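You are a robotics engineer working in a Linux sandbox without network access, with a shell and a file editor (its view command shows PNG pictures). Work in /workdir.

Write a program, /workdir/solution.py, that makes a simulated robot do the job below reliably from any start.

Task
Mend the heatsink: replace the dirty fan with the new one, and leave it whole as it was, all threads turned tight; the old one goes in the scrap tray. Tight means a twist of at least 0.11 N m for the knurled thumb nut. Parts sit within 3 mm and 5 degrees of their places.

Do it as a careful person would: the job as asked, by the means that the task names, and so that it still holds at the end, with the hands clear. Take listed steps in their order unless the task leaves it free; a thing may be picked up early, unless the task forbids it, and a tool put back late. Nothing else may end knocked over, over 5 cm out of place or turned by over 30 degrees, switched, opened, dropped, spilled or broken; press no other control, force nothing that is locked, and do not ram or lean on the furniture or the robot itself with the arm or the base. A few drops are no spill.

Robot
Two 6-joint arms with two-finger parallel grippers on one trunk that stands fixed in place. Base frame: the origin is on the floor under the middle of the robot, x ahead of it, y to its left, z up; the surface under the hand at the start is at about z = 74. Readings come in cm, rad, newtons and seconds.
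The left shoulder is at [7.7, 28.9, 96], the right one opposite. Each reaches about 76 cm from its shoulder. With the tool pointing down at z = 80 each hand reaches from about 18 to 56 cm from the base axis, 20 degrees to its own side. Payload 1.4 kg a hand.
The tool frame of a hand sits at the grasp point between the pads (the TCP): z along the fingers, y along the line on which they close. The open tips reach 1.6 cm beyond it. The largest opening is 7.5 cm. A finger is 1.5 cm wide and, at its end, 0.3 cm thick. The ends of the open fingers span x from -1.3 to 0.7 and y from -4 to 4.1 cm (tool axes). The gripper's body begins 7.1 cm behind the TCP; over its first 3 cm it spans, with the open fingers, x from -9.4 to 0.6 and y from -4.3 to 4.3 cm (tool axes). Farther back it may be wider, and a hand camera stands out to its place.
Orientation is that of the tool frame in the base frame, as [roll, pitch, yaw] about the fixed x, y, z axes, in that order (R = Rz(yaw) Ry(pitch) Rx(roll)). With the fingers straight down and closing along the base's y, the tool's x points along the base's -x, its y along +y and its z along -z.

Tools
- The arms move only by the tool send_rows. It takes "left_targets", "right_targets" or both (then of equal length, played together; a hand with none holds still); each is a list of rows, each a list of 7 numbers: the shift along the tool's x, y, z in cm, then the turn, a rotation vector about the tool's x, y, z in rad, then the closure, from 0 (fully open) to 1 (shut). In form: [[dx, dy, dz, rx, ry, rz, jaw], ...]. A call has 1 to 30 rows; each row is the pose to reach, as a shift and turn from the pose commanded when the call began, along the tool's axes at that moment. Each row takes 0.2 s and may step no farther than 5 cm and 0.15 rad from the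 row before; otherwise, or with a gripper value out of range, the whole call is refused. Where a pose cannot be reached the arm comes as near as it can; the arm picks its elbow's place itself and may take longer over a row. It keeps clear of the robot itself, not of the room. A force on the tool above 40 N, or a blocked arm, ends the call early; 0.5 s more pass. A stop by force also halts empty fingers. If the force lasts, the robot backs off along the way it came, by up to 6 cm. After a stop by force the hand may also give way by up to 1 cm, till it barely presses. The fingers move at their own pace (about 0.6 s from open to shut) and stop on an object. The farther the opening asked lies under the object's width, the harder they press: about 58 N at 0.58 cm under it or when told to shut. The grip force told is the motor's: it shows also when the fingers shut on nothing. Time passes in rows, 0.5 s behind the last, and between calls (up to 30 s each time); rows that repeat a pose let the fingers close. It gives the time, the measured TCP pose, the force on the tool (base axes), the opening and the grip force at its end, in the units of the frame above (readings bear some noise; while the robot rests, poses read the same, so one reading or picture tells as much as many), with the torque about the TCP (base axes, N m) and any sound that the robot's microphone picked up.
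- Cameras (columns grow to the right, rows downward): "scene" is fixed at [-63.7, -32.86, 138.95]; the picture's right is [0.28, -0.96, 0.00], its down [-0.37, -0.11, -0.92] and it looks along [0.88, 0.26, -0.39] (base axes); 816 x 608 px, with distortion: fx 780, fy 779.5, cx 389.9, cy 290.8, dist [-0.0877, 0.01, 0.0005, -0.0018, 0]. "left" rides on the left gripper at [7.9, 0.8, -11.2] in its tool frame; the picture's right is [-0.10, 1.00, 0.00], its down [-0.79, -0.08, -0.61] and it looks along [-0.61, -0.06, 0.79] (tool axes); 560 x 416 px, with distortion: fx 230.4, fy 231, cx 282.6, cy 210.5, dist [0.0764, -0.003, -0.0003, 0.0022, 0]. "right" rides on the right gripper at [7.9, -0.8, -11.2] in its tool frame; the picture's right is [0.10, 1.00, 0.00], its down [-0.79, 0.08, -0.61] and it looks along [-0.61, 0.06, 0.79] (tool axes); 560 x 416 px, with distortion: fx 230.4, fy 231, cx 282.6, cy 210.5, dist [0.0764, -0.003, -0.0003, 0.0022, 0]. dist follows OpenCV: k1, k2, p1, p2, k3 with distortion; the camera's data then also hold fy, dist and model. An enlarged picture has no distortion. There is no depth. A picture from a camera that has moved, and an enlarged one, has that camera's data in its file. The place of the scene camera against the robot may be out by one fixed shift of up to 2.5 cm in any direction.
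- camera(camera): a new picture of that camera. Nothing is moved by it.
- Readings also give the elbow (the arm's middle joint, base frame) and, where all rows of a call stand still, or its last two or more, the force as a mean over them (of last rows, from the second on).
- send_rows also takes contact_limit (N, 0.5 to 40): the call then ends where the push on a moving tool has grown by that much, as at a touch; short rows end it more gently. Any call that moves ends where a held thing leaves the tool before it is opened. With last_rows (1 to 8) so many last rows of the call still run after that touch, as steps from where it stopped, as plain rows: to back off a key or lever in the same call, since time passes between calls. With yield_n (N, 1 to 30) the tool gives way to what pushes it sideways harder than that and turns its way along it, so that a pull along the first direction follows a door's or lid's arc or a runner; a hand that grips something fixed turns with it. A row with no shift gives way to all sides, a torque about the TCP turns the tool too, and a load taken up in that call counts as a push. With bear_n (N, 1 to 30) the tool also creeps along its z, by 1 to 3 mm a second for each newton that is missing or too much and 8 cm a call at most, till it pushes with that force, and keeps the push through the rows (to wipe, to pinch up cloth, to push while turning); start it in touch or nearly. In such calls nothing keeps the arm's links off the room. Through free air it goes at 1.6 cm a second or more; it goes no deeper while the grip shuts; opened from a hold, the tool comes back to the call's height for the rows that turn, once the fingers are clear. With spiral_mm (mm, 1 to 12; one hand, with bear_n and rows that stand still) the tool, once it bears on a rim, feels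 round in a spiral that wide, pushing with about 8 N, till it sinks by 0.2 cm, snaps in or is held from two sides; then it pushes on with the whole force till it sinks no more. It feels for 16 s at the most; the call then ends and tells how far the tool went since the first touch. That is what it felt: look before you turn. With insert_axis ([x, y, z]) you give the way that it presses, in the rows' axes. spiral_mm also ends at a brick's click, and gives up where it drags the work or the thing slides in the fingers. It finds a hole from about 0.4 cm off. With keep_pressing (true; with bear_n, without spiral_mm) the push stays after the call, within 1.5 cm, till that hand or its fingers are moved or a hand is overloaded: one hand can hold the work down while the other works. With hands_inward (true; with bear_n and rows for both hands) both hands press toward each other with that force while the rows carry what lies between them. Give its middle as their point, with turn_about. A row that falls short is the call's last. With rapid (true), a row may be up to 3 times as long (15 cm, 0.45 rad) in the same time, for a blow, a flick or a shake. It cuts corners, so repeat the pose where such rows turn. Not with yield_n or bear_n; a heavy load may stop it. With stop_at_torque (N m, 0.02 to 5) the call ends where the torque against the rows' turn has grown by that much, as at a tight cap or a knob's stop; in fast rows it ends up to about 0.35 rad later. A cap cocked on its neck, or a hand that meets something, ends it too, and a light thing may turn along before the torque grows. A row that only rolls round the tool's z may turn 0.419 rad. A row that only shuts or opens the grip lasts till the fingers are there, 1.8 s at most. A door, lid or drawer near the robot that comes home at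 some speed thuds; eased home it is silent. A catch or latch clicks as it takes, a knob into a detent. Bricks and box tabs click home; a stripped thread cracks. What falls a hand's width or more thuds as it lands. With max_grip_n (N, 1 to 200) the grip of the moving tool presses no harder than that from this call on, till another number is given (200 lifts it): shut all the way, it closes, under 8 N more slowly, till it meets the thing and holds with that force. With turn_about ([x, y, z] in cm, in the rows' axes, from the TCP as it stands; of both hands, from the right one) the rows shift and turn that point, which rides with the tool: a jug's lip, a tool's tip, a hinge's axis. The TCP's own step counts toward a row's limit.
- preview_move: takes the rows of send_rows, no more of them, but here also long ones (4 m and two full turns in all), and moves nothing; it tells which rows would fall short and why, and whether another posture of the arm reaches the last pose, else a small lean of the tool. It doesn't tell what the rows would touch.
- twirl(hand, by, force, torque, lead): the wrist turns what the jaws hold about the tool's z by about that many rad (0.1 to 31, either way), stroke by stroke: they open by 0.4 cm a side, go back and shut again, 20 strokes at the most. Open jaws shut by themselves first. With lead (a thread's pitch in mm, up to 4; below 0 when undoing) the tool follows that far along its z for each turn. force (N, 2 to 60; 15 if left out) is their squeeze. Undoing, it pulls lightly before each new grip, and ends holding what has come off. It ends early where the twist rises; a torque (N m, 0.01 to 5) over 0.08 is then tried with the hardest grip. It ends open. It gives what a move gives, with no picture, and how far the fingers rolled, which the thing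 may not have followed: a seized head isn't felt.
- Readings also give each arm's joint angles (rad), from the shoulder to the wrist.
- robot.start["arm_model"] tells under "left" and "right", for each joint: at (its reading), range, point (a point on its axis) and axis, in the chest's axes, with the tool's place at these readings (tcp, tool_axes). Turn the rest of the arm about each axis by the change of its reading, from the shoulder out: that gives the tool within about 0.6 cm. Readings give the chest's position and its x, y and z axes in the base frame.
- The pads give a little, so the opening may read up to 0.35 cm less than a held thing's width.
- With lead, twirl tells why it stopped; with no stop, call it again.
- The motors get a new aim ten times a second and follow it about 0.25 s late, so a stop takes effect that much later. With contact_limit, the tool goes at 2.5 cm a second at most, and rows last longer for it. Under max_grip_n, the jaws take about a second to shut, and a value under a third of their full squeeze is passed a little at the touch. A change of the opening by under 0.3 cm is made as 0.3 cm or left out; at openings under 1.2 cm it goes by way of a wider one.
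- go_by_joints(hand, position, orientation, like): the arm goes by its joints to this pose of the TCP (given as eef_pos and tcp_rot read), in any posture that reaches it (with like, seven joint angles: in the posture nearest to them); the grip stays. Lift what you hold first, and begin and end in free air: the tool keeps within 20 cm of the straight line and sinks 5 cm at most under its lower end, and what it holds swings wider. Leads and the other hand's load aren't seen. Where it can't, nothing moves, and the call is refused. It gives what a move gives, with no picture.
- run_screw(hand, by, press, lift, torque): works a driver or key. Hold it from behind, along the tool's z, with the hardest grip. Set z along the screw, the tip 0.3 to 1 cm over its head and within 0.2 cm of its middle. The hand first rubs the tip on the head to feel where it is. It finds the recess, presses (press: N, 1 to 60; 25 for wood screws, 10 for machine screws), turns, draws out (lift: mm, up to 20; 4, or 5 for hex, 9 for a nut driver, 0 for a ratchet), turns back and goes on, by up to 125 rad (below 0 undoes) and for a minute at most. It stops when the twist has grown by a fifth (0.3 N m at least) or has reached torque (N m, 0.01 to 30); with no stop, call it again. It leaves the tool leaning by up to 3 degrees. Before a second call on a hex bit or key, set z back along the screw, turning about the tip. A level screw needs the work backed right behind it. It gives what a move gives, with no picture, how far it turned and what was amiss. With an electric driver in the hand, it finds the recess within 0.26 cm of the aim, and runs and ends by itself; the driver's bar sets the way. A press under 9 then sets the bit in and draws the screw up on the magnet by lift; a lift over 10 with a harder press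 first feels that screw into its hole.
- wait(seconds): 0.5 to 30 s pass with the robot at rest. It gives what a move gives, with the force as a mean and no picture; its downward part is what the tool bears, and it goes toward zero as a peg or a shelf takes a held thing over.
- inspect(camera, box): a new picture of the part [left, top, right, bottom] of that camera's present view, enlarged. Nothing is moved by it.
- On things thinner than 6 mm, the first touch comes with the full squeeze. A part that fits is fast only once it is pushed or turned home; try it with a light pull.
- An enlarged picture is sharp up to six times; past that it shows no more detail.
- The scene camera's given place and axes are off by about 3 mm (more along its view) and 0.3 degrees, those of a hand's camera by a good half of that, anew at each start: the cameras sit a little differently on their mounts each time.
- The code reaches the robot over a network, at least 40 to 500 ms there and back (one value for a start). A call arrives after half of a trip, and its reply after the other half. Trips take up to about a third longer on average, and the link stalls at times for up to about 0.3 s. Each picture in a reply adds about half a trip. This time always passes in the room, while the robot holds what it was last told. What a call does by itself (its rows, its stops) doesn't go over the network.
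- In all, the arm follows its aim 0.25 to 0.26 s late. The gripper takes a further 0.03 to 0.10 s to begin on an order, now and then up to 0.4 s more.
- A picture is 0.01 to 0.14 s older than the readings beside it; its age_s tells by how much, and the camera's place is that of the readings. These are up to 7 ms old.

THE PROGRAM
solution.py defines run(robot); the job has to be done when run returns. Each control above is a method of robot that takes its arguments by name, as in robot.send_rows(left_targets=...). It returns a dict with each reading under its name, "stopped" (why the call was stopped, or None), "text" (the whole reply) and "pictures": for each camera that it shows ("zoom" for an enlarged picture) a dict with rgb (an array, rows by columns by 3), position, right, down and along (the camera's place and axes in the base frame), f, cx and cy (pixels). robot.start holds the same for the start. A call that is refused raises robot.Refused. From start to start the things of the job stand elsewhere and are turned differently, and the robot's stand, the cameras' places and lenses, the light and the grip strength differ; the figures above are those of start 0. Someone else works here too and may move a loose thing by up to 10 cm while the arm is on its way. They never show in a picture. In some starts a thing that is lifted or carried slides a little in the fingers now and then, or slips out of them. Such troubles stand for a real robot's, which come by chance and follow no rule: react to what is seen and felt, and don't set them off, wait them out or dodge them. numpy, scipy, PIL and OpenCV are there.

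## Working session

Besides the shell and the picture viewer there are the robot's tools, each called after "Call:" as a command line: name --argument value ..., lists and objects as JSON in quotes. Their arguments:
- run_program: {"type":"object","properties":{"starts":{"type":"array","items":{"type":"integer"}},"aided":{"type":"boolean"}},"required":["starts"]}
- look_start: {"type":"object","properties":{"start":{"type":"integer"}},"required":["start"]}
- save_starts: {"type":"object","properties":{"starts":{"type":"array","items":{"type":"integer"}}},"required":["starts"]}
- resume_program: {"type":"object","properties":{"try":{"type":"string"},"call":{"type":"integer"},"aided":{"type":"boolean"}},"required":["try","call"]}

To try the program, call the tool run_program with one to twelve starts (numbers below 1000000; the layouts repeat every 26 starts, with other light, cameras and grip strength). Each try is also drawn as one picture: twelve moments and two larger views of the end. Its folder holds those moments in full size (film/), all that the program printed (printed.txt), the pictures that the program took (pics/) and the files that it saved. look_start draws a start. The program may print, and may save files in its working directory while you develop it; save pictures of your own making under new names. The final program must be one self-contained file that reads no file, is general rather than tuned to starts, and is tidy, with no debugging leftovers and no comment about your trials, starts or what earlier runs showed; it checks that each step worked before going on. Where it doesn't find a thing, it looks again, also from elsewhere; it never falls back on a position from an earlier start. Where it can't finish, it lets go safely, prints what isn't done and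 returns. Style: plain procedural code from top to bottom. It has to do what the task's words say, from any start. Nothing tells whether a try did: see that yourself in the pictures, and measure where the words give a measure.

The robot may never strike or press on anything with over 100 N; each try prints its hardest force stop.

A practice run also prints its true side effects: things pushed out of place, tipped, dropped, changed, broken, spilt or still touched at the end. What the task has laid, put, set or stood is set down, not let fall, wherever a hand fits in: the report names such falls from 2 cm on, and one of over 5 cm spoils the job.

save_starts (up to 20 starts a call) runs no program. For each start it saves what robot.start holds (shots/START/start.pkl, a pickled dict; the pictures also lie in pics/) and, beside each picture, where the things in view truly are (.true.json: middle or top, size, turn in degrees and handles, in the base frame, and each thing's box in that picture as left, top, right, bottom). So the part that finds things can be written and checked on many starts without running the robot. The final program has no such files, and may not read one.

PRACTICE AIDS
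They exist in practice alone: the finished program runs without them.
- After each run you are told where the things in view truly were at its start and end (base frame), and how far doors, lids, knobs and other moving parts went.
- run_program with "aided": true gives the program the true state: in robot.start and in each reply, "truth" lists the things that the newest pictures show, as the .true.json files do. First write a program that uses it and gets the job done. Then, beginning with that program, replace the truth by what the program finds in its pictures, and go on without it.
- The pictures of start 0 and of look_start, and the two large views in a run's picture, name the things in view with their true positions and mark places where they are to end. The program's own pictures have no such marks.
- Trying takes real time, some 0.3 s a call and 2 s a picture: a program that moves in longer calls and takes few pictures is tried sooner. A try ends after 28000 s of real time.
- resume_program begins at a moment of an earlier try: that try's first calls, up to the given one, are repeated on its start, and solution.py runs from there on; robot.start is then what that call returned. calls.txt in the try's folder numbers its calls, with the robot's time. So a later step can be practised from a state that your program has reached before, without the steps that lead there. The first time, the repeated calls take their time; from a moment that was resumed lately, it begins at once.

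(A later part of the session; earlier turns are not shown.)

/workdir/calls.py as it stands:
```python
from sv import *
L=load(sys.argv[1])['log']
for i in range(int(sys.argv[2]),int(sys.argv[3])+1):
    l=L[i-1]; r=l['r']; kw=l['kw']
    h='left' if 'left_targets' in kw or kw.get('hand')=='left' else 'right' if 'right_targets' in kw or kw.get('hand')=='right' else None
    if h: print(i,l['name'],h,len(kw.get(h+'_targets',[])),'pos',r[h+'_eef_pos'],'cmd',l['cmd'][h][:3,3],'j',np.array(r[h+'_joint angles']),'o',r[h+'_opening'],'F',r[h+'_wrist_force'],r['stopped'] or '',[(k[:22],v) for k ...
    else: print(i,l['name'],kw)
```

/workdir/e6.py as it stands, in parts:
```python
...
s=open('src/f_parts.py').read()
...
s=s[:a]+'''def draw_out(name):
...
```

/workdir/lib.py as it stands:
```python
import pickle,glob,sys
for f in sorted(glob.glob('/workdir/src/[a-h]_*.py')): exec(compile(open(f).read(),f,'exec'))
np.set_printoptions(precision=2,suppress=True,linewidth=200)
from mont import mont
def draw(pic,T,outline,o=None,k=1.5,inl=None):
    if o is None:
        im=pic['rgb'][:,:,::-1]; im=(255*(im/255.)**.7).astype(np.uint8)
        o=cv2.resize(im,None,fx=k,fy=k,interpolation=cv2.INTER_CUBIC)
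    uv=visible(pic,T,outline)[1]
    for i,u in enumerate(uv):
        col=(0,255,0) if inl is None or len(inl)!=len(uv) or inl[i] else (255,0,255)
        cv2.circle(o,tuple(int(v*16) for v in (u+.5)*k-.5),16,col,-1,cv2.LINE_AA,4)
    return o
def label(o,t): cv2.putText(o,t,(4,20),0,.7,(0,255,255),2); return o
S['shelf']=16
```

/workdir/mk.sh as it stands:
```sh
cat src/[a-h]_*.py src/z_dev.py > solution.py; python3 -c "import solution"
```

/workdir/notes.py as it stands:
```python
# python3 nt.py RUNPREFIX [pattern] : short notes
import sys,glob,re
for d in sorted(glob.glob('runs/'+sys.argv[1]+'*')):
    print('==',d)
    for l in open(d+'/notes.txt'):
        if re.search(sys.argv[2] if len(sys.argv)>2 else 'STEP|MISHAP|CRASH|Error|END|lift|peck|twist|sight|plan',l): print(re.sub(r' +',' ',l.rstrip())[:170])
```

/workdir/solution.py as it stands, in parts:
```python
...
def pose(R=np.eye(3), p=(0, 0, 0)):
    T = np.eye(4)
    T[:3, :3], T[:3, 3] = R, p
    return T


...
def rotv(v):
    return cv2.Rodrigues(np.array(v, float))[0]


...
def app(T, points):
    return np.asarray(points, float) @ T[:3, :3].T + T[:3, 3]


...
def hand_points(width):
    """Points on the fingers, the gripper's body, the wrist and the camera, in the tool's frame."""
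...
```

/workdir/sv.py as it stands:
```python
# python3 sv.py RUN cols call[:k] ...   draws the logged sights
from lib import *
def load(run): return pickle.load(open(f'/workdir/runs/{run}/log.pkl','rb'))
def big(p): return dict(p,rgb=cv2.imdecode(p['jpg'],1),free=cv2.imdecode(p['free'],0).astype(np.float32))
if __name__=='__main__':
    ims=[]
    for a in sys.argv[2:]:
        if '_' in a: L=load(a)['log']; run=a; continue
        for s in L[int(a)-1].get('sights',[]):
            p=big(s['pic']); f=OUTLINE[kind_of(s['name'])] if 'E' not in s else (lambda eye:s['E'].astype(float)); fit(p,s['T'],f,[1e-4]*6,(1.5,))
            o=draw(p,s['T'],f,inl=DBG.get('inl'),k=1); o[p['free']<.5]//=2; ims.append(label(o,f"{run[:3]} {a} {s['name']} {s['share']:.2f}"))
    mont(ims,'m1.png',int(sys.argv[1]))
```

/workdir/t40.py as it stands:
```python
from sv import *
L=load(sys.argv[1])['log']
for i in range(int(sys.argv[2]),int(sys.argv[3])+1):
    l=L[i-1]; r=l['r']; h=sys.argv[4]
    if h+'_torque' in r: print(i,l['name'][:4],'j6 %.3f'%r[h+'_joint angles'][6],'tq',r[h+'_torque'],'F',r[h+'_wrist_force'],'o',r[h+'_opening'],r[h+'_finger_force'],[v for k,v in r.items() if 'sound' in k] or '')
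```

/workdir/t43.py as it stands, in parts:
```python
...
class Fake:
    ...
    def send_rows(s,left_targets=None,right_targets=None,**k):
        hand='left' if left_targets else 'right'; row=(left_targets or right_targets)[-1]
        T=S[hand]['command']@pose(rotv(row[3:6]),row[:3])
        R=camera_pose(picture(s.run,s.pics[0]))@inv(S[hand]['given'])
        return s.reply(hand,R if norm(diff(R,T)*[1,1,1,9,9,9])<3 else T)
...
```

```bash
cd /workdir && python3 t40.py 072_start377 706 758 left | head -60; python3 t40.py 072_start377 706 758 right | head -0; python3 notes.py 072_start375 | sed -n '1,200p' | grep -n -A14 "scrap the"
```

```text
706 send j6 -0.272 tq [-0.01, 0.01, 0.0] F [0.1, -0.4, -0.4] o 7.45 0.1 
707 send j6 -0.272 tq [0.01, 0.01, -0.01] F [-0.6, -0.3, 0.3] o 7.45 0.2 
709 send j6 -0.272 tq [-0.04, -0.02, -0.03] F [-0.5, 0.7, 0.2] o 7.45 0.0 
710 send j6 -0.272 tq [0.04, -0.02, -0.01] F [-0.2, -0.2, 0.4] o 7.45 0.1 
711 send j6 -0.272 tq [0.03, 0.01, 0.04] F [-0.1, 0.6, 0.2] o 7.45 0.1 
712 wait j6 -0.272 tq [0.04, -0.01, 0.0] F [0.3, -0.2, -0.3] o 7.45 0.0 
713 send j6 -0.272 tq [0.0, -0.01, -0.02] F [0.1, -0.4, -0.3] o 7.45 0.1 
714 send j6 -0.272 tq [-0.01, -0.01, -0.02] F [-0.1, -0.6, 0.1] o 7.45 0.1 
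715 send j6 -0.272 tq [0.04, 0.02, 0.0] F [-0.4, 0.0, -0.3] o 7.45 0.0 
716 wait j6 -0.272 tq [-0.01, -0.03, 0.02] F [0.7, -0.8, -0.3] o 7.45 0.1 
717 send j6 -0.272 tq [-0.02, 0.0, -0.02] F [-0.8, 0.1, 0.9] o 7.45 0.1 
718 wait j6 -0.272 tq [0.0, 0.04, -0.01] F [-0.4, -0.3, -0.2] o 7.45 0.0 
719 send j6 -0.272 tq [0.03, 0.0, -0.01] F [1.2, 0.2, 0.1] o 7.45 0.0 
720 wait j6 -0.272 tq [0.0, -0.01, 0.01] F [-0.3, -0.4, 0.7] o 7.45 0.0 
721 send j6 -0.272 tq [0.0, -0.02, 0.04] F [0.1, 0.6, -0.3] o 7.45 0.0 
722 wait j6 -0.272 tq [0.02, 0.0, 0.0] F [0.2, -0.3, -0.5] o 7.45 0.0 
723 send j6 -0.272 tq [0.0, -0.02, 0.0] F [0.4, 0.1, -0.2] o 7.45 0.2 
724 wait j6 -0.272 tq [0.02, 0.02, -0.02] F [0.1, -0.2, 0.5] o 7.45 0.3 
725 send j6 -0.272 tq [0.02, 0.02, 0.01] F [0.6, 0.4, -1.0] o 7.45 0.0 
726 wait j6 -0.272 tq [-0.01, 0.0, -0.02] F [0.3, 0.0, -0.9] o 7.45 0.2 
727 send j6 -0.272 tq [-0.01, 0.01, -0.01] F [0.1, -0.2, -0.4] o 7.45 0.1 
728 wait j6 -0.272 tq [0.01, 0.02, -0.04] F [1.2, -0.9, 0.2] o 7.45 0.0 
729 send j6 -0.272 tq [0.01, 0.01, -0.02] F [-0.4, 0.1, 0.1] o 7.45 0.1 
730 wait j6 -0.272 tq [-0.01, -0.02, -0.03] F [-0.4, 1.2, -0.4] o 7.45 0.1 
731 send j6 -0.272 tq [0.01, 0.03, -0.01] F [-0.5, 0.4, 0.5] o 7.45 0.0 
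732 wait j6 -0.272 tq [0.0, -0.03, 0.0] F [0.2, 1.4, 0.2] o 7.45 0.1 
733 send j6 -0.272 tq [0.01, 0.0, -0.01] F [-0.3, 0.0, 0.0] o 7.45 0.0 
734 wait j6 -0.272 tq [0.03, 0.01, 0.03] F [-0.9, -1.1, 0.3] o 7.45 0.1 
735 send j6 -0.272 tq [0.0, 0.01, 0.0] F [-0.6, 0.3, -0.4] o 7.45 0.0 
736 wait j6 -0.272 tq [0.0, -0.01, 0.01] F [0.1, 0.4, -0.1] o 7.45 0.1 
737 send j6 -0.272 tq [-0.02, -0.02, 0.03] F [0.3, -0.7, -0.6] o 7.45 0.1 
738 wait j6 -0.272 tq [0.0, -0.01, 0.02] F [0.1, -1.1, -0.4] o 7.45 0.1 
739 send j6 -0.272 tq [0.01, -0.03, 0.01] F [-0.8, 0.6, 0.3] o 7.45 0.0 
740 wait j6 -0.272 tq [0.02, 0.0, 0.0] F [0.4, 0.4, -0.2] o 7.45 0.1 
741 send j6 -0.272 tq [0.02, 0.0, 0.0] F [-0.2, 0.3, 0.4] o 7.45 0.2 
742 wait j6 -0.272 tq [0.02, 0.02, -0.04] F [0.3, -0.1, -0.7] o 7.45 0.1 
743 send j6 -0.272 tq [0.01, 0.0, 0.01] F [0.8, 0.0, -0.5] o 7.45 0.0 
744 wait j6 -0.272 tq [0.03, 0.01, 0.04] F [0.3, -0.8, -0.8] o 7.45 0.2 
745 send j6 -0.272 tq [-0.03, 0.02, 0.01] F [-0.2, -0.8, -0.1] o 7.45 0.1 
746 wait j6 -0.272 tq [0.01, -0.02, -0.05] F [0.2, 0.3, -0.1] o 7.45 0.0 
747 send j6 -0.272 tq [0.0, 0.01, -0.02] F [-0.4, -0.5, -0.1] o 7.45 0.1 
748 wait j6 -0.272 tq [-0.02, 0.02, -0.04] F [-0.3, 1.0, 0.5] o 7.45 0.0 
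749 send j6 -0.272 tq [0.04, -0.01, -0.01] F [0.4, -0.1, 0.6] o 7.45 0.0 
750 wait j6 -0.272 tq [0.03, -0.01, 0.02] F [-0.2, -0.2, -0.7] o 7.45 0.1 
751 send j6 -0.272 tq [0.01, -0.03, 0.01] F [1.2, -0.4, 0.7] o 7.45 0.1 
752 wait j6 -0.272 tq [-0.02, 0.03, -0.03] F [0.0, 0.1, -0.2] o 7.45 0.1 
753 send j6 -0.272 tq [0.0, -0.01, -0.01] F [-0.2, -0.6, -0.4] o 7.45 0.1 
754 wait j6 -0.272 tq [0.01, -0.02, 0.0] F [0.9, 0.8, 1.0] o 7.45 0.0 
755 send j6 -0.272 tq [0.01, 0.0, 0.0] F [1.1, 0.7, 0.7] o 7.45 0.1 
756 wait j6 -0.272 tq [0.0, 0.0, 0.01] F [0.6, -0.7, 0.0] o 7.45 0.0 
757 send j6 -0.272 tq [0.05, -0.03, -0.03] F [0.4, -0.2, -0.7] o 7.45 0.0 
758 send j6 -0.272 tq [0.03, 0.02, -0.02] F [-0.3, 0.9, 0.8] o 7.45 0.0 
32:[301] STEP scrap the dirty fan 893 None
33-[301] plan dirty fan 2.43 left tilt 37 turn -19 goal [0. 0. 0.4] 0
34-[319] sight dirty fan 0.81 [-0.23 0.14 0.19 -0.02 -0.02 0.02]
35-[322] sight dirty fan 0.73 [ 0. 0.18 0.11 0.06 0.03 -0.06]
36-[332] sight tray 0.97 [-3.1 1.21 -2.32 0.03 -0.1 0.27]
37-[334] sight dirty fan held 0.78 [-0.25 0.03 -0.39 -0.09 -0.03 0.11]
38-[339] sight dirty fan 0.80 [-0.01 -0.99 0.99 0.16 -0.1 0.24]
39-[339] STEP mount the new fan 963 None
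40-[344] sight new fan 0.92 [-0.01 0.72 0.15 -0.11 -0.09 -0.43]
41-[344] plan new fan 3.16 right tilt 0 turn -67 goal [0. 0. 5.8] 0
42-[344] plan new fan 3.16 right tilt 0 turn -67 goal [0. 0. 5.8] 0
43-[346] sight new fan 0.95 [ 0.92 -0.18 0.08 0.13 -0.06 -0.22]
44-[348] sight new fan 0.92 [-0.24 -0.46 0.11 -0.02 0.03 -0.03]
45-[357] sight new fan held 0.92 [ 0.17 -0.38 0.24 -0.06 0.04 -0.25]
46-[366] sight new fan held 0.90 [ 0.06 0.07 -0.09 0.01 0.1 -0.02]Exception ignored on flushing sys.stdout:
BrokenPipeError: [Errno 32] Broken pipe
```

```bash
cd /workdir && python3 t40.py 072_start377 709 758 right | grep -v "send j6.*XXX" | awk 'NR<6 || /wait/' ; python3 notes.py 072_start375 | sed -n '1,40p' | cut -c1-150; python3 notes.py 072_start375 | grep -n tray
```

```text
709 send j6 -1.663 tq [0.04, -0.12, 0.07] F [-6.2, -2.9, -0.7] o 3.6 0.0 
710 send j6 -1.667 tq [-0.05, -0.01, 0.02] F [-1.2, -0.5, 0.2] o 3.6 0.0 
711 send j6 -1.396 tq [-0.03, -0.03, 0.05] F [-4.6, -1.0, -0.5] o 3.6 0.1 
712 wait j6 -1.398 tq [-0.02, 0.02, 0.06] F [0.6, 0.7, -0.1] o 3.6 0.0 
713 send j6 -1.398 tq [-0.03, 0.07, 0.01] F [1.7, -0.1, -1.0] o 1.66 51.4 
716 wait j6 -1.274 tq [-0.01, 0.25, 0.12] F [-0.1, -1.6, 0.5] o 1.66 50.6 
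718 wait j6 -1.134 tq [-0.01, 0.25, 0.16] F [2.8, 0.4, 1.2] o 1.66 51.1 
720 wait j6 -0.993 tq [-0.05, 0.28, 0.13] F [2.7, -0.6, 1.3] o 1.66 51.0 
722 wait j6 -0.846 tq [-0.05, 0.34, 0.09] F [2.0, 0.2, 1.9] o 1.63 50.9 
724 wait j6 -0.716 tq [0.03, 0.13, 0.17] F [2.4, -0.8, 0.7] o 1.63 50.9 
726 wait j6 -0.579 tq [-0.01, 0.18, 0.2] F [2.5, 1.2, 1.0] o 1.63 51.6 
728 wait j6 -0.447 tq [0.06, 0.18, 0.23] F [2.0, 0.5, 1.0] o 1.63 50.8 
730 wait j6 -0.293 tq [0.24, 0.3, 0.1] F [1.6, -0.7, -1.2] o 1.66 51.2 
732 wait j6 -0.162 tq [0.25, 0.23, 0.12] F [0.4, 0.2, 0.9] o 1.66 51.1 
734 wait j6 -0.040 tq [0.23, 0.58, 0.28] F [7.4, 1.8, 2.1] o 1.66 51.3 
736 wait j6 0.103 tq [0.27, 0.21, 0.21] F [0.4, -1.0, 1.5] o 1.66 50.6 
738 wait j6 0.241 tq [0.3, 0.02, 0.2] F [0.0, -2.2, 1.2] o 1.66 50.4 
740 wait j6 0.380 tq [0.18, 0.21, 0.15] F [2.4, 0.0, 0.4] o 1.66 51.1 
742 wait j6 0.513 tq [-0.02, 0.04, 0.14] F [-0.8, -1.9, 0.1] o 1.66 50.6 
744 wait j6 0.653 tq [0.0, -0.02, 0.13] F [-1.6, -0.5, 0.2] o 1.66 51.0 
746 wait j6 0.787 tq [-0.08, -0.02, 0.14] F [-1.3, -1.6, -0.6] o 1.66 50.8 
748 wait j6 0.932 tq [-0.05, 0.15, 0.12] F [-1.2, -2.2, 0.0] o 1.66 50.7 
750 wait j6 1.065 tq [-0.16, 0.2, 0.1] F [0.2, -0.6, 0.7] o 1.66 51.1 
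752 wait j6 1.206 tq [0.0, -0.03, 0.11] F [-1.9, -1.6, 0.8] o 1.66 51.3 
754 wait j6 1.354 tq [-0.12, 0.21, 0.1] F [-0.7, -1.5, 0.8] o 1.66 51.0 
756 wait j6 1.475 tq [-0.05, 0.11, 0.27] F [-0.7, -2.1, 1.5] o 1.64 50.8 
== runs/072_start375
[0] STEP find the things 0 0
[20] STEP take off the first nut 32 None
[130] lift -0.01
[142] lift 0.80
[144] plan first nut 0.03 right tilt 13 turn -4 goal [40.5 -4.5 74. ] 135
[147] sight first nut held 0.61 [-1.61 -0.78 0.34 -0.02 0.05 0. ]
[151] sight first nut 0.82 [ 1.27 0.42 -0.07 -0.02 0.06 -0. ]
[151] STEP take off the second nut 429 None
[222] lift 0.01
[233] lift -0.01
[244] lift 0.65
[246] plan second nut 0.18 right tilt 12 turn 17 goal [36.5 -7.5 74. ] 180
[249] sight second nut held 0.65 [-0.19 0.5 0.66 -0.01 0.21 -0. ]
[253] sight second nut 0.74 [-0.95 0.23 -0.52 -0.03 0.07 0. ]
[253] STEP lay the guard aside 809 None
[253] plan guard 0.54 right tilt 7 turn 39 goal [0. 4. 1.] 0
[253] plan guard 0.54 right tilt 7 turn 39 goal [0. 4. 1.] 0
[257] sight guard 0.82 [-0.08 -0.02 0.1 0.28 0.16 0.03]
[260] sight guard 0.77 [ 0.09 -0.03 -0.23 -0.19 -0.2 -0.11]
[272] sight rest 0.96 [ 4.07 -8.14 0.86 0.11 -0.08 0.07]
[273] sight guard held 0.68 [-0.52 -0.06 0.48 0.01 0.01 0.08]
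[277] sight guard 0.77 [ 1.65 0.95 -0.64 0. -0.2 0.29]
[277] STEP lay the filter aside 851 None
[277] plan filter 0.56 right tilt 7 turn -41 goal [ 0. -4. 1.2] -90
[277] plan filter 0.56 right tilt 7 turn -41 goal [ 0. -4. 1.2] -90
[281] sight filter 0.85 [-0.09 -0.17 0.11 -0.15 0.05 -0.06]
[284] sight filter 0.81 [ 0.03 0.04 0.08 -0.02 -0.09 -0.01]
[296] sight rest 1.00 [-0.07 -0.07 -0.26 -0.01 -0.01 0.06]
[297] sight filter held 0.78 [ 0.52 -0.8 0.18 -0.08 -0.19 -0.06]
[301] sight filter 0.83 [ 2.15 0.06 -0.16 -0.23 0.08 0.02]
[301] STEP scrap the dirty fan 893 None
[301] plan dirty fan 2.43 left tilt 37 turn -19 goal [0. 0. 0.4] 0
[319] sight dirty fan 0.81 [-0.23 0.14 0.19 -0.02 -0.02 0.02]
[322] sight dirty fan 0.73 [ 0. 0.18 0.11 0.06 0.03 -0.06]
[332] sight tray 0.97 [-3.1 1.21 -2.32 0.03 -0.1 0.27]
[334] sight dirty fan held 0.78 [-0.25 0.03 -0.39 -0.09 -0.03 0.11]
[339] sight dirty fan 0.80 [-0.01 -0.99 0.99 0.16 -0.1 0.24]
[339] STEP mount the new fan 963 None
[344] sight new fan 0.92 [-0.01 0.72 0.15 -0.11 -0.09 -0.43]
36:[332] sight tray 0.97 [-3.1 1.21 -2.32 0.03 -0.1 0.27]
```

View /workdir/runs/072_start375/film.png

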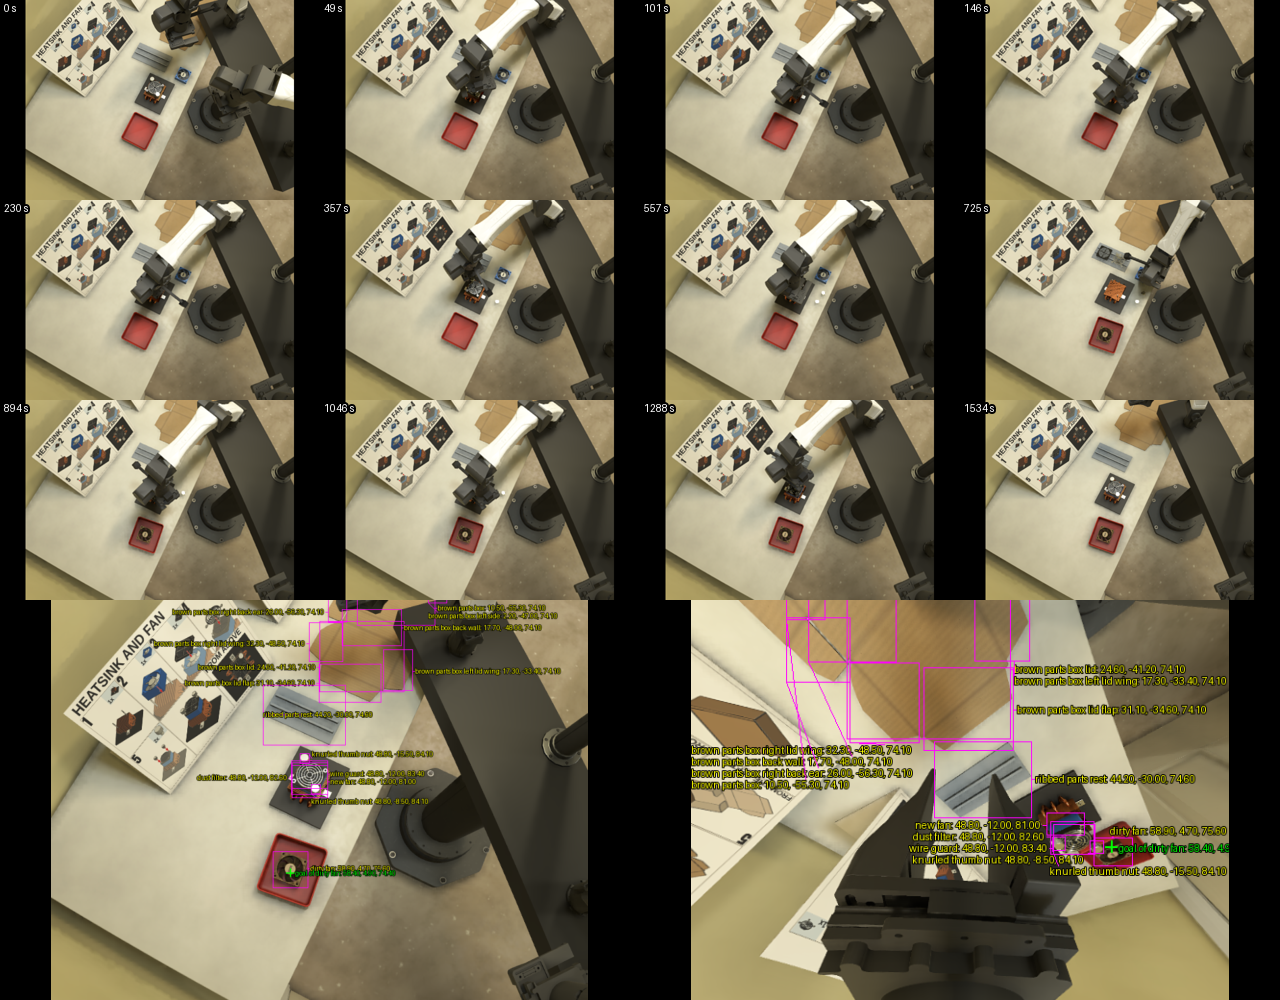

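```bash
cd /workdir && python3 calls.py 072_start375 331 344 | cut -c1-260; cat src/f_parts.py | sed -n 1,330p
```

```text
331 wait {'seconds': 0.8}
332 inspect {'camera': 'left', 'box': [0, 0, 560, 242]}
333 wait {'seconds': 0.8}
334 inspect {'camera': 'left', 'box': [174, 87, 382, 240]}
335 send_rows left 15 pos [61.03, 2.94, 76.3] cmd [61.38  2.75 79.49] j [ 0.41  1.32  0.    0.64  0.64  1.33 -0.3 ] o 5.97 F [-1.3, -0.3, 0.5]  
336 send_rows left 1 pos [61.04, 2.84, 76.34] cmd [61.01  2.88 75.88] j [ 0.41  1.32  0.    0.64  0.64  1.33 -0.3 ] o 7.45 F [-0.6, -0.1, 0.2]  
337 send_rows left 6 pos [60.9, 2.93, 78.2] cmd [61.01  2.88 75.88] j [ 0.41  1.3   0.    0.6   0.71  1.33 -0.3 ] o 7.45 F [3.9, -2.1, -1.0]  
338 wait {'seconds': 0.8}
339 inspect {'camera': 'left', 'box': [159, 29, 401, 226]}
340 send_rows left 2 pos [60.87, 3.08, 79.6] cmd [61.01  2.88 78.88] j [ 0.41  1.31  0.    0.53  0.78  1.33 -0.3 ] o 7.45 F [10.0, -4.5, -1.2]  
341 send_rows left 30 pos [31.51, 30.36, 97.09] cmd [60.88  2.85 79.99] j [-0.02  0.07  0.    1.78  1.25  1.53 -0.14] o 7.45 F [4.3, 0.0, 1.0]  
342 send_rows left 10 pos [25.23, 36.57, 101.08] cmd [31.51 30.53 97.32] j [-0.29 -0.09  0.    1.79  1.45  1.55 -0.26] o 7.45 F [1.1, -0.9, 1.3]  
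343 send_rows right 22 pos [33.58, -15.95, 84.78] cmd [ 27.11 -37.02 101.49] j [0.47 0.42 0.   1.86 0.86 1.57 0.01] o 7.49 F [0.0, -0.9, 1.1]  
344 inspect {'camera': 'right', 'box': [198, 50, 351, 211]}


# ---------------------------------------------------------------- carrying parts

STUDS = {'first nut': (2.5, 2.5), 'second nut': (-2.5, -2.5)}
STUD_TIP = 9.8
SEAT = {'dirty fan': 5.8, 'new fan': 5.8, 'filter': 8.3, 'guard': 9.0, 'nut': 9.15}
# How high above a part's foot the fingers end, how wide they open for it, what they read on it,
# and by how much they may miss that height.
GRASP = {'dirty fan': (0.9, 7.5, 5.96, 0.5), 'new fan': (0.9, 7.5, 5.96, 0.5), 'filter': (0.33, 7.5, 5.96, 0.22),
         'guard': (0.27, 7.5, 5.57, 0.35), 'nut': (1.05, 3.6, 1.66, 0.35)}
NUT_TILT = 13
MEETING, STAND_OFF = (37, 0, TABLE + 32), pose(p=(0, 0, -6))


def holder(name):
    return next((S[hand] for hand in HANDS if S[hand]['load'] == name), None)


def holds(arm, name):
    eyelets = 0.35 if name == 'guard' and not stands(place_of(name)) else 0
    return -0.25 < arm['opening'] - GRASP[kind_of(name)][2] < 0.25 + eyelets


def on_base(base, T):
    return T if base is None else place_of(base) @ T


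def grasps_on_fallen_nut(resting):
    """The two slanted grasps with which a hand can tip the nut a quarter turn toward standing and,
    at a higher cost, those with which it can only carry it."""
    grips = ([(0, (0.65, 0, 0.45), 0, -37), (0, (0.25, 0, 0.3), 180, 51)] if lies(resting) else
             [(0, (0.6, 0, 0.25), 0, -38), (0, (0.2, 0, 0.25), 180, 52)])
    grips += [(7 + abs(tilt) / 30, (0, 0, 0.3), side, tilt) for side in (0, 180) for tilt in (0, 22, -22)]
    return [(cost, inv(resting) @ pinch(np.array(point), side, tilt)) for cost, point, side, tilt in grips]


def grasps_on(name):
    """The tool's poses on a part, each with a cost. Close to the shelf, a fan may be taken off its middle.
    A guard that has tipped over is taken by two of its eyelets."""
    kind, T = kind_of(name), place_of(name)
    if stands(T):
        return [(abs(tilt - 10) / 15 + 3 * abs(x), pinch(rz(side) @ (x, 0, GRASP[kind][0]), side, tilt))
                for tilt in ((NUT_TILT, 0, 26, -20) if kind == 'nut' else (8, 0, 16, 24, 31, 37, -10, -22, -28, -34))
                for side in range(0, 360, 45 if kind == 'nut' else 90)
                for x in ((0, -2, 2, -2.8, 2.8) if 'fan' in kind and T[0, 3] < 24 else (0,))]
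    if kind == 'nut':
        return grasps_on_fallen_nut(LYING if lies(T) else HEAD_DOWN)
    offsets, height = {'guard': ((-2.5, 2.5), 0.25), 'filter': ((0, -2, 2), 0.2)}.get(kind, ((0, -2, 2), 1.2))
    grips = ([(tipped(kind, 180), rz(side) @ (x, 0, height), side) for side in SQUARE for x in offsets]
             + [(tipped(kind, 90, a), np.array([0, 0, 4.3]), side) for a in SQUARE
                for side in ((0, 180) if name == 'dirty fan' else (0,))])
    grasps = [(norm(point[:2]), inv(resting) @ pinch(point, side, tilt))
              for resting, point, side in grips for tilt in (8, 24, 38, -8, -24, -38)]
    return [(cost + 5 * (1 + (T @ grasp)[2, 2]), grasp) for cost, grasp in grasps]


def plan_for(name, base, goals):
    """The least cost, with its arm, its pose on the part and its goal. Goals are (extra cost, pose on base)."""
    kind, arm = kind_of(name), holder(name)
    width, off_studs = GRASP[kind][1], STUD_TIP + 1.2 - SEAT[kind]
    if arm:
        grasps = [(0, arm, inv(arm['held']))]
    else:
        part, mounted = place_of(name), S['things'][name]['mounted']
        skip, rise = (('sink',), off_studs) if mounted else ((name, ground(part[:3, 3], ('rest', 'tray'))[0]), 3.5)
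        grasps = [(cost + 0.5 * (not S[hand]['trained']) + effort(S[hand], part @ grasp, width, skip, rise),
                   S[hand], grasp) for hand in HANDS for cost, grasp in grasps_on(name)]
    plan = (100,)
    for cost, arm, grasp in sorted(grasps, key=lambda item: item[0]):
        for extra, goal in goals:
            if cost + extra < plan[0]:
                rise = off_studs if base == 'sink' else 3.0
                there = effort(arm, on_base(base, goal) @ grasp, width, (name, base), rise)
                plan = min(plan, (cost + extra + there, arm, grasp, goal), key=lambda item: item[0])
    DBG['plan'] = plan
    return plan


def choose(name, base, goals):
    plan = plan_for(name, base, goals)
    if plan[0] >= 100:
        S['things'][name]['sure'] = bool(holder(name))
        raise RuntimeError('no arm can take the %s there' % name)
    return plan[1:]


def fetch(name, base, goals):
    """Gets the part into a hand that can take it to one of the goals; gives the arm and the goal."""
    if holder(name):
        arm, _, goal = choose(name, base, goals)
        return arm, goal
    kind = kind_of(name)
    for _ in range(4):
        arm, grasp, goal = choose(name, base, goals)
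        use(arm)
        planned, mounted = place_of(name), S['things'][name]['mounted']
        travel(arm, before_shelf(arm, over(planned @ grasp, 3.5)), GRASP[kind][1])
        if mounted:
            see_sink(arm)
        if norm(diff(locate(arm, name), planned) * [1, 1, 1, 6, 6, 6]) < 1.5:
            break
    move(arm, before_shelf(arm, over(place_of(name) @ grasp, 0.6), False))
    if mounted:
        see_sink(arm)
    part = locate(arm, name)
    move(arm, part @ grasp, 0.2)
    settle(arm, part @ grasp, 0.06 if mounted else 0.1)
    send(arm, [up(arm['command'], diff(arm['read'], arm['command'])[2])])
    jaws(arm, 0, 25)
    DBG['grasp'](diff(where(arm), part @ grasp))
    if not holds(arm, name) or abs(diff(where(arm), part @ grasp)[2]) > GRASP[kind][3]:
        arm['barred'].append(arm['command'])
        S['things'][name]['sure'] &= bool(mounted or holds(arm, name))
        raise RuntimeError('the fingers did not close well on the %s' % name)
    arm.update(load=name, held=inv(where(arm)) @ part)
    arm['held'][1, 3] = 0
    move(arm, before_shelf(arm, up(part @ grasp, STUD_TIP + 1.2 - SEAT[kind] if mounted else 2.5)), 0.25)
    remember(name, where(arm) @ arm['held'])
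    if mounted:
        see_sink(arm)
    return arm, goal


def let_go(arm, T, mounted=False):
    """Opens the fingers on the load, which rests at T, and lifts the hand clear."""
    name = arm['load']
    if not holds(arm, name):
        raise RuntimeError('the %s has left the fingers' % name)
    jaws(arm, GRASP[kind_of(name)][1])
    arm['load'] = None
    remember(name, T, mounted)
    lift(arm)


def lay(name, base, goals):
    """Sets a part down at one of the goals and sees that it lies there."""
    just_seen = base is None or not S['things'][base]['sure']
    find(name)
    find(base)
    arm, goal = fetch(name, base, goals)
    travel(arm, up(on_base(base, goal) @ inv(arm['held']), 3.0))
    if not just_seen:
        planned = place_of(base)
        if norm(diff(locate(arm, base), planned)[:2]) > 1.5:
            raise RuntimeError('the %s has moved' % base)
    check_hold(arm)
    target = on_base(base, goal)
    press = 0.8 if 'nut' in name and stands(target) else 0.4
    move(arm, up(target @ inv(arm['held']), -press), 0.25)
    let_go(arm, target)
    seen = locate(arm, name)
    if norm(diff(seen, target)[:2]) > 2 or abs(lean_of(seen) - lean_of(target)) > 10:
        raise RuntimeError('the %s does not lie well' % name)


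def load_on_sink(arm):
    """The pose of the load in the heatsink's frame, by sight alone: it holds while the load touches."""
    sight = sink_in(arm, snap_sink(arm))
    if kind_of(arm['load']) != 'nut':
        check_hold(arm)
    return inv(sight[0] if sight else place_of('sink')) @ where(arm) @ arm['held']


def thread_on(arm, goal, depth, entered):
    """Lowers the load onto the studs' tips and rubs it toward its place until it goes on by entered cm."""
    def tool(height):
        return place_of('sink') @ up(goal, STUD_TIP + height - goal[2, 3]) @ inv(arm['held'])

    travel(arm, tool(1.2))
    for _ in range(5):
        see_sink(arm)
        check_hold(arm)
        move(arm, tool(0.3), 0.2)
        see_sink(arm)
        settle(arm, tool(0.25), 0.07)
        DBG['hover'] = diff(where(arm), tool(0.25))
        send(arm, [up(arm['command'], -0.25 - depth)], 0.15)
        for radius in (0.08, 0.12, 0.16, 0.2, None):
            part = load_on_sink(arm)
            DBG['peck'](part, goal)
            miss = diff(place_of('sink') @ goal, place_of('sink') @ part) * [1, 1, 0, 0, 0, 1]
            if part[2, 3] < STUD_TIP - entered and lean_of(part) < 3 and norm(miss[:2]) < 0.25:
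                return
            if radius is None or norm(miss[:2]) > 0.4 or lean_of(part) > 3:
                break
            centre = shift(arm['command'], 0.8 * miss)
            send(arm, [shift(centre, np.r_[rz(a) @ (radius, 0, 0), 0, 0, 0]) for a in range(0, 420, 60)] + [centre])
        move(arm, tool(1.2), 0.3)
    raise RuntimeError('the %s does not go onto the studs' % arm['load'])


def seated(name):
    T = S['things'][name]['pose']
    return (S['things'][name]['mounted'] and norm(T[:2, 3]) < 0.2 and abs(T[2, 3] - SEAT[name]) < 0.2
            and lean_of(T) < 3 and abs(wrap(yaw_of(T), 90)) < 3)


def read_hub(name):
    """Finds which way round a fan lies, by matching the writing on its hub with that of the old fan."""
    arm = look_at(place_of(name)[:3, 3], 9)
    if arm:
        seen = locate(arm, name)
        DBG['label']([cv2.matchTemplate(hub_label(seen @ spin(a), 1.05), S['label'], cv2.TM_CCOEFF_NORMED).max() for a in (0, 90, 180, 270)])
        likeness = [cv2.matchTemplate(hub_label(seen @ spin(a), 1.05), S['label'], cv2.TM_CCOEFF_NORMED).max()
                    for a in SQUARE]
        S['things'][name]['pose'] = S['things'][name]['pose'] @ spin(SQUARE[np.argmax(likeness)])


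def needs_new_grip(name):
    return holder(name) and S['tries'] in (2, 5, 8)


def lay_ready(name):
    lay(name, None, [(cost + abs(yaw_of(inv(place_of('sink')) @ T)) / 15, T) for cost, T in free_places(name)])


def mount(name):
    """Puts a part onto the studs the way round that it belongs, by way of the table if the wrist
    cannot turn it so far at once, and sees that it sits."""
    find('sink')
    find_upright(name)
    if not holder(name) and place_of(name)[0, 3] < S['shelf'] + 3:
        lay_ready(name)
    if name == 'new fan' and not holder(name):
        read_hub(name)
    goals = [(20 * (a != 0), pose(rz(a), (0, 0, SEAT[name]))) for a in SQUARE]
    if needs_new_grip(name) or plan_for(name, 'sink', goals)[0] >= 100:
        lay_ready(name)
    arm, goal = fetch(name, 'sink', goals)
    while abs(yaw_of(goal)) > 1 and S['detours'].count(name) < 2:
        S['detours'].append(name)
        lay_ready(name)
        arm, goal = fetch(name, 'sink', goals)
    thread_on(arm, goal, 0.7, 0.3)
    move(arm, place_of('sink') @ up(goal, -0.4) @ inv(arm['held']), 0.25)
    part = load_on_sink(arm)
    DBG['peck'](part, goal)
    if part[2, 3] > SEAT[name] + 0.3:
        raise RuntimeError('the %s sticks on the studs' % name)
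    let_go(arm, place_of('sink') @ goal, mounted=True)
    see_sink(arm)
    locate(arm, name)
    if not seated(name):
        raise RuntimeError('the %s does not sit flat' % name)


def free_places(name, arm=None):
    """Goals on bare table, with room round them, well within reach of the arm that is to lay the part."""
    bare = S['bare'] & (S['clutter'] == 0)
    for other, thing in S['things'].items():
        if other != name and not thing['mounted'] and not holder(other):
            bare &= uncovered([other], 1.4 if 'nut' in other else 0)
    room = cv2.distanceTransform(np.uint8(bare), cv2.DIST_L2, 5) * MAP_CELL - SIZE[kind_of(name)][0]
    x, y = MAP_PLACES[..., 0], MAP_PLACES[..., 1]
    arms = [arm or holder(name) or S[hand] for hand in HANDS]
    reach = np.min([np.hypot(x - a, y - b) for a, b, _ in (each['model']['point'][0] for each in arms)], 0)
    cost = (0.5 * np.maximum(0, 7 - room) + 2 * np.maximum(0, 3 - room) + 50 * (room < 1)
            + 0.1 * np.hypot(x - 36, y) + np.maximum(0, 27 - x) + 0.7 * np.maximum(0, reach - 44))
    places = []
    for _ in range(20):
        best = np.unravel_index(cost.argmin(), cost.shape)
        places.append((cost[best], MAP_PLACES[best]))
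        cost[np.linalg.norm(MAP_PLACES - MAP_PLACES[best], axis=2) < 3.5] = 1000
    return [(extra - places[0][0], pose(rz(a), place)) for extra, place in places for a in range(0, 360, 45)]


def stand_nut(name):
    """Stands a nut on the table. One that has fallen over is tipped up by quarter turns, and is
    first laid elsewhere or pointed another way if no hand can tip it where it is."""
    def next_grasp(T):
        best = 100
        for cost, grasp in grasps_on_fallen_nut(LYING):
            if cost < best:
                best = min(best, *(cost + effort(S[hand], T @ grasp, 3.6, (name,), 3.5) for hand in HANDS))
        return best

    def plan_from(T):
        remember(name, T)
        return plan_for(name, None, goals)[0]

    for _ in range(5):
        now, places = place_of(name), free_places(name)
        goals = places + [(cost + 10 + next_grasp(T @ LYING), T @ LYING) for cost, T in places[:80] if not stands(now)]
        if not stands(now) and not lies(now):
            goals += [(cost + 20, T @ HEAD_DOWN) for cost, T in places[:80] if norm(diff(T, now)[:2]) > 3]
            if not holder(name):
                remember(name, min((now @ spin(a) for a in range(0, 360, 30)), key=plan_from))
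        lay(name, None, goals)
        if stands(place_of(name)):
            return
    raise RuntimeError('the %s cannot be stood up' % name)


def plan_pass(name, giver, taker):
    """A pose of the part in the air, and a grasp from its upper side with which the taker can lay it on the table."""
    def meeting(arm, T):
        return effort(arm, T, 7.5) + effort(arm, T @ STAND_OFF, 7.5)

    def crowding(grasp):
        A, B, radii = app(inv(giver['held']), HAND_BALLS[:, None, :3]), app(grasp, HAND_BALLS[:, :3]), HAND_BALLS[:, 3]
        return 10 * max(0, 1.5 - (np.linalg.norm(A - B, axis=2) - radii - radii[:, None]).min())

    places, grasps = free_places(name, taker), []
    for tilt in (8, -10, 24, 35):
        low = pinch(np.array([0, 0, 0.2]), 0, tilt)
        laying = min(cost + effort(taker, T @ low, 7.5, (name,), 3) for cost, T in places)
        for x in (0,) if name == 'guard' else (0, -1.5, 1.5):
            grips = [pinch(rz(side) @ (x, 0, 0.7 if 'fan' in name else -0.4), side, tilt) for side in SQUARE]
            grasps += [(laying / 3 + 2 * abs(x) + crowding(grasp), grasp) for grasp in grips]
    toward = 90 if taker['name'] == 'left' else -90
    parts = [pose(rz(toward + turn) @ rotv([0, rad(lean), 0]) @ rz(a), MEETING)
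             for turn in (0, -25, 25) for lean in (20, 45, 70, 90, 110, 135) for a in range(0, 360, 45)]
    offers, plan = [(meeting(giver, part @ inv(giver['held'])), part) for part in parts], (100,)
    for giving, part in sorted(offers, key=lambda item: item[0]):
        for extra, grasp in grasps:
            if giving + extra < plan[0]:
                plan = min(plan, (giving + extra + meeting(taker, part @ grasp), part, grasp), key=lambda item: item[0])
    if plan[0] >= 100:
        raise RuntimeError('the %s cannot be passed on' % name)
    DBG['pass'](*plan, giver)
    return plan[1:]


def hand_over(name):
    """Turns a part over by passing it to the other hand."""
    giver = holder(name)
    taker = other_arm(giver)
    part, grasp = plan_pass(name, giver, taker)
    park(taker)
```

```bash
cd /workdir && ls runs/072_start375 runs/072_start375/film; sed -n 140,148p src/b_models.py; sed -n 330,510p src/f_parts.py; cat > t48.py <<'EOF'
from sv import *
import solution as s
L=load('072_start375')['log']
l=L[340]; C=l['cmd']['left']
P=s.hand_points(7.5)
for r in l['kw']['left_targets'][:8]:
    T=C@s.pose(s.rotv(r[3:6]),r[:3]); Q=s.app(T,P); print(T[:3,3].round(2), Q[np.argsort(Q[:,2])[:3]].round(1).tolist())
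EOF
python3 t48.py
```

```text
runs/072_start375:
calls.txt
ck0.pkl
ck151.pkl
ck20.pkl
ck253.pkl
ck277.pkl
ck301.pkl
ck339.pkl
ck373.pkl
ck402.pkl
ck428.pkl
ck601.pkl
film
film.png
log.pkl
notes.txt
pics
printed.txt
solution.py

runs/072_start375/film:
00_0s.png
01_49s.png
02_101s.png
03_146s.png
04_230s.png
05_357s.png
06_557s.png
07_725s.png
08_894s.png
09_1046s.png
10_1288s.png
11_1534s.png
           'new fan': lambda eye: fan_outline(eye, 1.17), 'dirty fan': lambda eye: fan_outline(eye, 1.125),
           'filter': filter_outline, 'guard': guard_outline, 'nut': nut_outline}
# Half sides and height.
SIZE = {'sink': (8, 6.5, 1), 'rest': (4.5, 9, 1.2), 'tray': (6.5, 6, 3.5), 'new fan': (3, 3, 2.5),
        'dirty fan': (3, 3, 2.5), 'filter': (3, 3, 0.7), 'guard': (3, 3, 0.8), 'nut': (0.9, 0.9, 2)}
# The turn, in degrees, after which a thing looks the same again.
TURNS = {'sink': 180, 'rest': 180, 'tray': 180, 'new fan': 90, 'dirty fan': 90, 'filter': 90, 'guard': 90, 'nut': 1}
# Where a thing shows its colour (half sides and height), and the bounds of its blue-to-red ratio.
TINT = {'sink': (7.3, 5.8, 1, 0.55, 1.7), 'rest': (3.5, 6, 0.3, 0.65, 1.7), 'tray': (3, 3, 1.5, 0, 0.48),
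    park(taker)
    jaws(taker, 7.5)
    park(giver)
    glide(giver, part @ inv(giver['held']))
    part = where(giver) @ giver['held']
    glide(taker, part @ grasp @ STAND_OFF)
    move(taker, part @ grasp)
    settle(taker, part @ grasp, 0.15)
    jaws(taker, 0, 25)
    passed = holds(taker, name)
    empty, full = (giver, taker) if passed else (taker, giver)
    jaws(empty, 7.5)
    empty['load'] = None
    full.update(load=name, held=inv(where(full)) @ part)
    move(empty, where(empty) @ STAND_OFF)
    park(empty)
    park(full)
    if not passed:
        raise RuntimeError('the other hand has missed the %s' % name)


def stand(name):
    """Sets a part down on the table the right way up."""
    if kind_of(name) == 'nut':
        return stand_nut(name)
    if not holder(name):
        use(S['left'])
        use(S['right'])
        fetch(name, None, [(0, up(place_of(name), 8))])
    if holder(name)['held'][2, 2] > -0.7 and plan_for(name, None, free_places(name))[0] >= 30:
        hand_over(name)
    lay(name, None, [(cost, T if 'fan' in name else up(T, 0.6)) for cost, T in free_places(name)])


def find_upright(name):
    find(name)
    if not stands(place_of(name)):
        stand(name)


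def set_aside(name, place):
    """Lays a part on the parts rest or, if it has fallen and cannot go there at once, on the table."""
    goals = [(0, pose(rz(a), place)) for a in SQUARE]
    find('sink')
    find(name)
    offset = app(inv(place_of('rest')), place_of(name)[:3, 3]) - place
    if not holder(name) and norm(offset) < 2 and lean_of(place_of(name)) < 10:
        return
    if stands(place_of(name)) and plan_for(name, 'rest', goals)[0] < 100:
        lay(name, 'rest', goals)
    else:
        stand(name)


def scrap(name):
    """Lays a fan in the scrap tray, flat if it can be done, unless it lies there by now."""
    find('sink')
    find(name)
    box = app(inv(place_of('tray')), solid(name, place_of(name)))
    if not holder(name) and (abs(box[:, :2]) < np.add(SIZE['tray'][:2], 0.5)).all() and box[:, 2].min() < 1.6:
        return
    ways = [(0, np.eye(4)), (2, tipped(name, 180))] + [(20, tipped(name, 90, a)) for a in SQUARE]
    lay(name, 'tray', [(cost, pose(rz(a), (0, 0, 0.4)) @ T) for cost, T in ways for a in SQUARE])


def ground(place, bases=('sink', 'rest', 'tray')):
    """What a part lies on at this place, and how high above the table."""
    for base in bases:
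        if (abs(app(inv(place_of(base)), place))[:2] < SIZE[base][:2]).all():
            return base, {'sink': 1.0, 'rest': 1.1, 'tray': 0.4}[base]
    return None, 0.0


def look_at(spot, distance, turn=0, lean=0):
    """Points a free hand at a spot so that the robot's shelf hides little of it; gives the arm, or None."""
    def cost(arm, extra, T):
        eye = (T @ arm['mount'])[:3, 3]
        hidden = behind_shelf(eye, spot + (0, 0, 2) - np.outer(range(6), (1, 0, 0))).sum()
        return extra + effort(arm, T, 7.5) + (not arm['trained']) + max(0, 24 - eye[0]) / 2 + 3 * hidden

    views = [(S[hand], abs(tilt - lean) / 10 + abs(a - turn) / 20 + 8 * (1 - k),
              pinch(spot, bearing(S[hand], spot) + a, tilt) @ pose(p=(0, 0, -k * distance)))
             for hand in HANDS if not S[hand]['load'] for a in (0, -50, 50, -75, 75, -100, 100)
             for tilt in range(0, 51, 10) for k in ((1, 0.75) if distance > 15 else (1,))]
    arm, _, view = best = min(views, key=lambda item: cost(*item))
    if cost(*best) < 30:
        use(arm)
        travel(arm, view, 7.5)
        return arm


def search_round(arm, name, spot):
    """The pose of a part that rests within about 11 cm of the spot, or None. Likely places get a closer look."""
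    def view(place, radius):
        known = [solid(other, place_of(other), 0.2) for other, thing in S['things'].items()
                 if kind_of(other) in GRASP and thing['sure'] and not holder(other)]
        cooler = [app(place_of('sink'), box) for box in (corners(4.2, 4, 6, 1), corners(6, 2.8, 4.5, 1))]
        raw = snap(arm, place + corners(radius, radius, 2 * SIZE[kind][0]))
        return cover(develop(arm, raw), known + cooler if spot[2] < TABLE + 3 else [])

    def telling(T):
        eye = app(inv(T), picture['camera'][:3, 3])
        return kind == 'nut' or abs(eye[2] - 1) > 0.3 * norm(eye)

    def guesses(place):
        groups = ([T for T in turned(pose(p=place) @ resting, kind) if telling(T)] for resting in restings(kind))
        return [group for group in groups if group]

    kind, places = kind_of(name), []
    slack, count = (NUT_SLACK, 12) if kind == 'nut' else ((1, 1, 1, 0.2, 0.2, 0.2), 3)
    picture = view(spot, 9)
    hints = [fit(picture, T, OUTLINE[kind], slack) for group in guesses(spot)
             for T in search(picture, group, OUTLINE[kind], SIZE[kind], 12, count)]
    for hint, share, _ in sorted(hints, key=lambda result: -result[1]):
        place = np.r_[solid(name, hint).mean(0)[:2], max(spot[2] - 0.3, TABLE + ground(hint[:3, 3])[1])]
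        if share < 0.3 or not telling(hint) or len(places) > 2 or any(norm(place - other) < 2 for other in places):
            continue
        places.append(place)
        close = view(place, SIZE[kind][0] + 2.5)
        seen, share, _ = max((detect(close, kind, group, 2.5, slack, count) for group in guesses(place) + [[hint]]),
                             key=lambda result: result[1] * telling(result[0]))
        DBG['hunt'](name, close, seen, share)
        if (share > (0.7 if kind == 'dirty fan' else 0.55) and telling(seen)
                and solid(name, seen)[:, 2].mean() > spot[2] - 1
                and part_in_view(close, seen, kind) > (0.7 if kind == 'nut' else 0.55)):
            return seen
    return None


def search_stack(name):
    """The pose of a part on the studs or on top of them, or None, and whether it shows plainly."""
    kind, sink = kind_of(name), place_of('sink')
    seat = sink @ pose(rz(yaw_of(inv(sink) @ place_of(name))), (*STUDS.get(name, (0, 0)), SEAT[kind]))
    arm = look_at(seat[:3, 3] - [0, 0, 4], 9 if kind == 'nut' else 13)
    if not arm:
        return None, False
    see_sink(arm)
    seen = sight_of(arm, name, up(seat, 0.2), *((NUT_SLACK, 0.5) if kind == 'nut' else ((1, 1, 1, 0.2, 0.2, 0.2), 2.5)))
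    if seen is not None and seen[2, 3] < seat[2, 3] - 0.35:
        seen = None
    plain = seen is not None and S['share'] > 0.6
    for height in () if plain or kind == 'nut' else (SEAT[kind] + 0.8, STUD_TIP):
        perched = search_round(arm, name, app(sink, (0, 0, height)))
        if perched is not None and solid(name, perched)[:, 2].mean() > seat[2, 3]:
            return perched, True
    return seen, plain


def hunt(name):
    """Looks for a part on the stack, if it was last near there, and then in widening rings on the table.
    A faint sight on the stack counts only if the table shows nothing."""
    last = place_of(name)[:3, 3]
    local = app(inv(place_of('sink')), last)
    on_stack, plain = search_stack(name) if norm(local[:2]) < 8 and local[2] > 5 else (None, False)
    rings = ((0, 1, 0, 0), (0, 1, 100, 0), (0, 1, -100, 0), (0, 1, 50, 20), (0, 1, -50, 20),
             (10, 6, 0, 0), (10, 3, 100, 0), (10, 3, -100, 0), (21, 12, 0, 0))
    for radius, count, turn, lean in () if plain else rings:
        for k in range(count):
            spot = np.r_[last[:2], TABLE + 0.3] + rz(360 * k / count + turn) @ [radius, 0, 0]
            spot[0] = max(spot[0], S['shelf'] - 2)
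            arm = look_at(spot, 16, turn, lean)
            seen = search_round(arm, name, spot) if arm else None
            if seen is not None:
                return remember(name, seen)
    if on_stack is None:
        raise RuntimeError('the %s is nowhere to be seen' % name)
    remember(name, on_stack, mounted=True)


def find(name):
    """Finds a thing again if it has left its place."""
    if name is None or holder(name) or S['things'][name]['sure']:
        return
    if kind_of(name) in GRASP:
        hunt(name)
    else:
        survey([name])
[59.81  3.83 79.96] [[62.8, 6.5, 78.1], [57.1, 0.7, 78.4], [63.4, 5.9, 78.8]]
[58.77  4.8  79.98] [[61.6, 7.6, 78.1], [56.1, 1.7, 78.5], [62.3, 6.9, 78.8]]
[57.75  5.76 80.59] [[60.5, 8.6, 78.7], [55.1, 2.6, 79.1], [61.3, 8.0, 79.4]]
[56.74  6.72 81.19] [[59.4, 9.6, 79.4], [54.2, 3.5, 79.7], [60.2, 9.0, 80.0]]
[55.73  7.67 81.8 ] [[58.3, 10.7, 80.0], [53.2, 4.4, 80.3], [59.1, 10.1, 80.6]]
[54.73  8.62 82.41] [[57.3, 11.7, 80.6], [52.3, 5.3, 80.9], [58.0, 11.1, 81.2]]
[53.73  9.57 83.02] [[56.2, 12.7, 81.2], [51.3, 6.3, 81.5], [57.0, 12.2, 81.8]]
[52.74 10.51 83.63] [[55.1, 13.7, 81.8], [50.4, 7.2, 82.1], [55.9, 13.2, 82.4]]
```

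```bash
cd /workdir && sed -n 336,344p runs/072_start375/calls.txt | cut -c1-200; cat rs.py; cat > t49.py <<'EOF'
from sv import *
L=load('072_start375')['log']
rows=L[340]['kw']['left_targets']
open('solution.py','w').write('''
def run(robot):
    rows=%r
    r=robot.send_rows(left_targets=rows[:8])
    print(r['text'][:900])
''' % rows)
EOF
python3 t49.py
```

```text
336 689.6 s send_rows
337 691.6 s send_rows
338 693.1 s wait
339 693.4 s inspect
340 695.6 s send_rows
341 702.3 s send_rows
342 705.0 s send_rows
343 710.3 s send_rows
344 710.5 s inspect
# python3 rs.py RUN ck [call [code]] : builds solution.py that resumes with that checkpoint's state (call must be a picture or wait)
import sys,pickle,zlib,base64,os,numpy as np
os.system('sh mk.sh')
from sv import *
S.update(pickle.load(open(f'runs/{sys.argv[1]}/ck{sys.argv[2]}.pkl','rb')))
n=sys.argv[3] if len(sys.argv)>3 else sys.argv[2]
if n!=sys.argv[2]:
    L=load(sys.argv[1])['log']
    for l in L[int(sys.argv[2]):int(n)]:
        note(l['r'])
        for h in HANDS:
            if h+'_targets' in l['kw']: S[h]['width']=7.5*(1-l['kw'][h+'_targets'][-1][6])
    for h in HANDS: S[h]['command']=L[int(n)-1]['cmd'][h]
for h in HANDS: S[h].setdefault('way_back',[])
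S['shelf']=SHELF_FRONT+where(S['right'])[0,3]-S['right']['read'][0,3]
if 'clutter' not in S: chart_clutter()
if len(sys.argv)>4: exec(sys.argv[4])
for h in ('left','right'): S[h]['lens']=dict(S[h]['lens'],rgb=np.zeros_like(S[h]['lens']['rgb']))
open('solution.py','a').write('RESUME=(%r,%s)\n'%(base64.b64encode(zlib.compress(pickle.dumps(dict(S)))).decode(),n))
```

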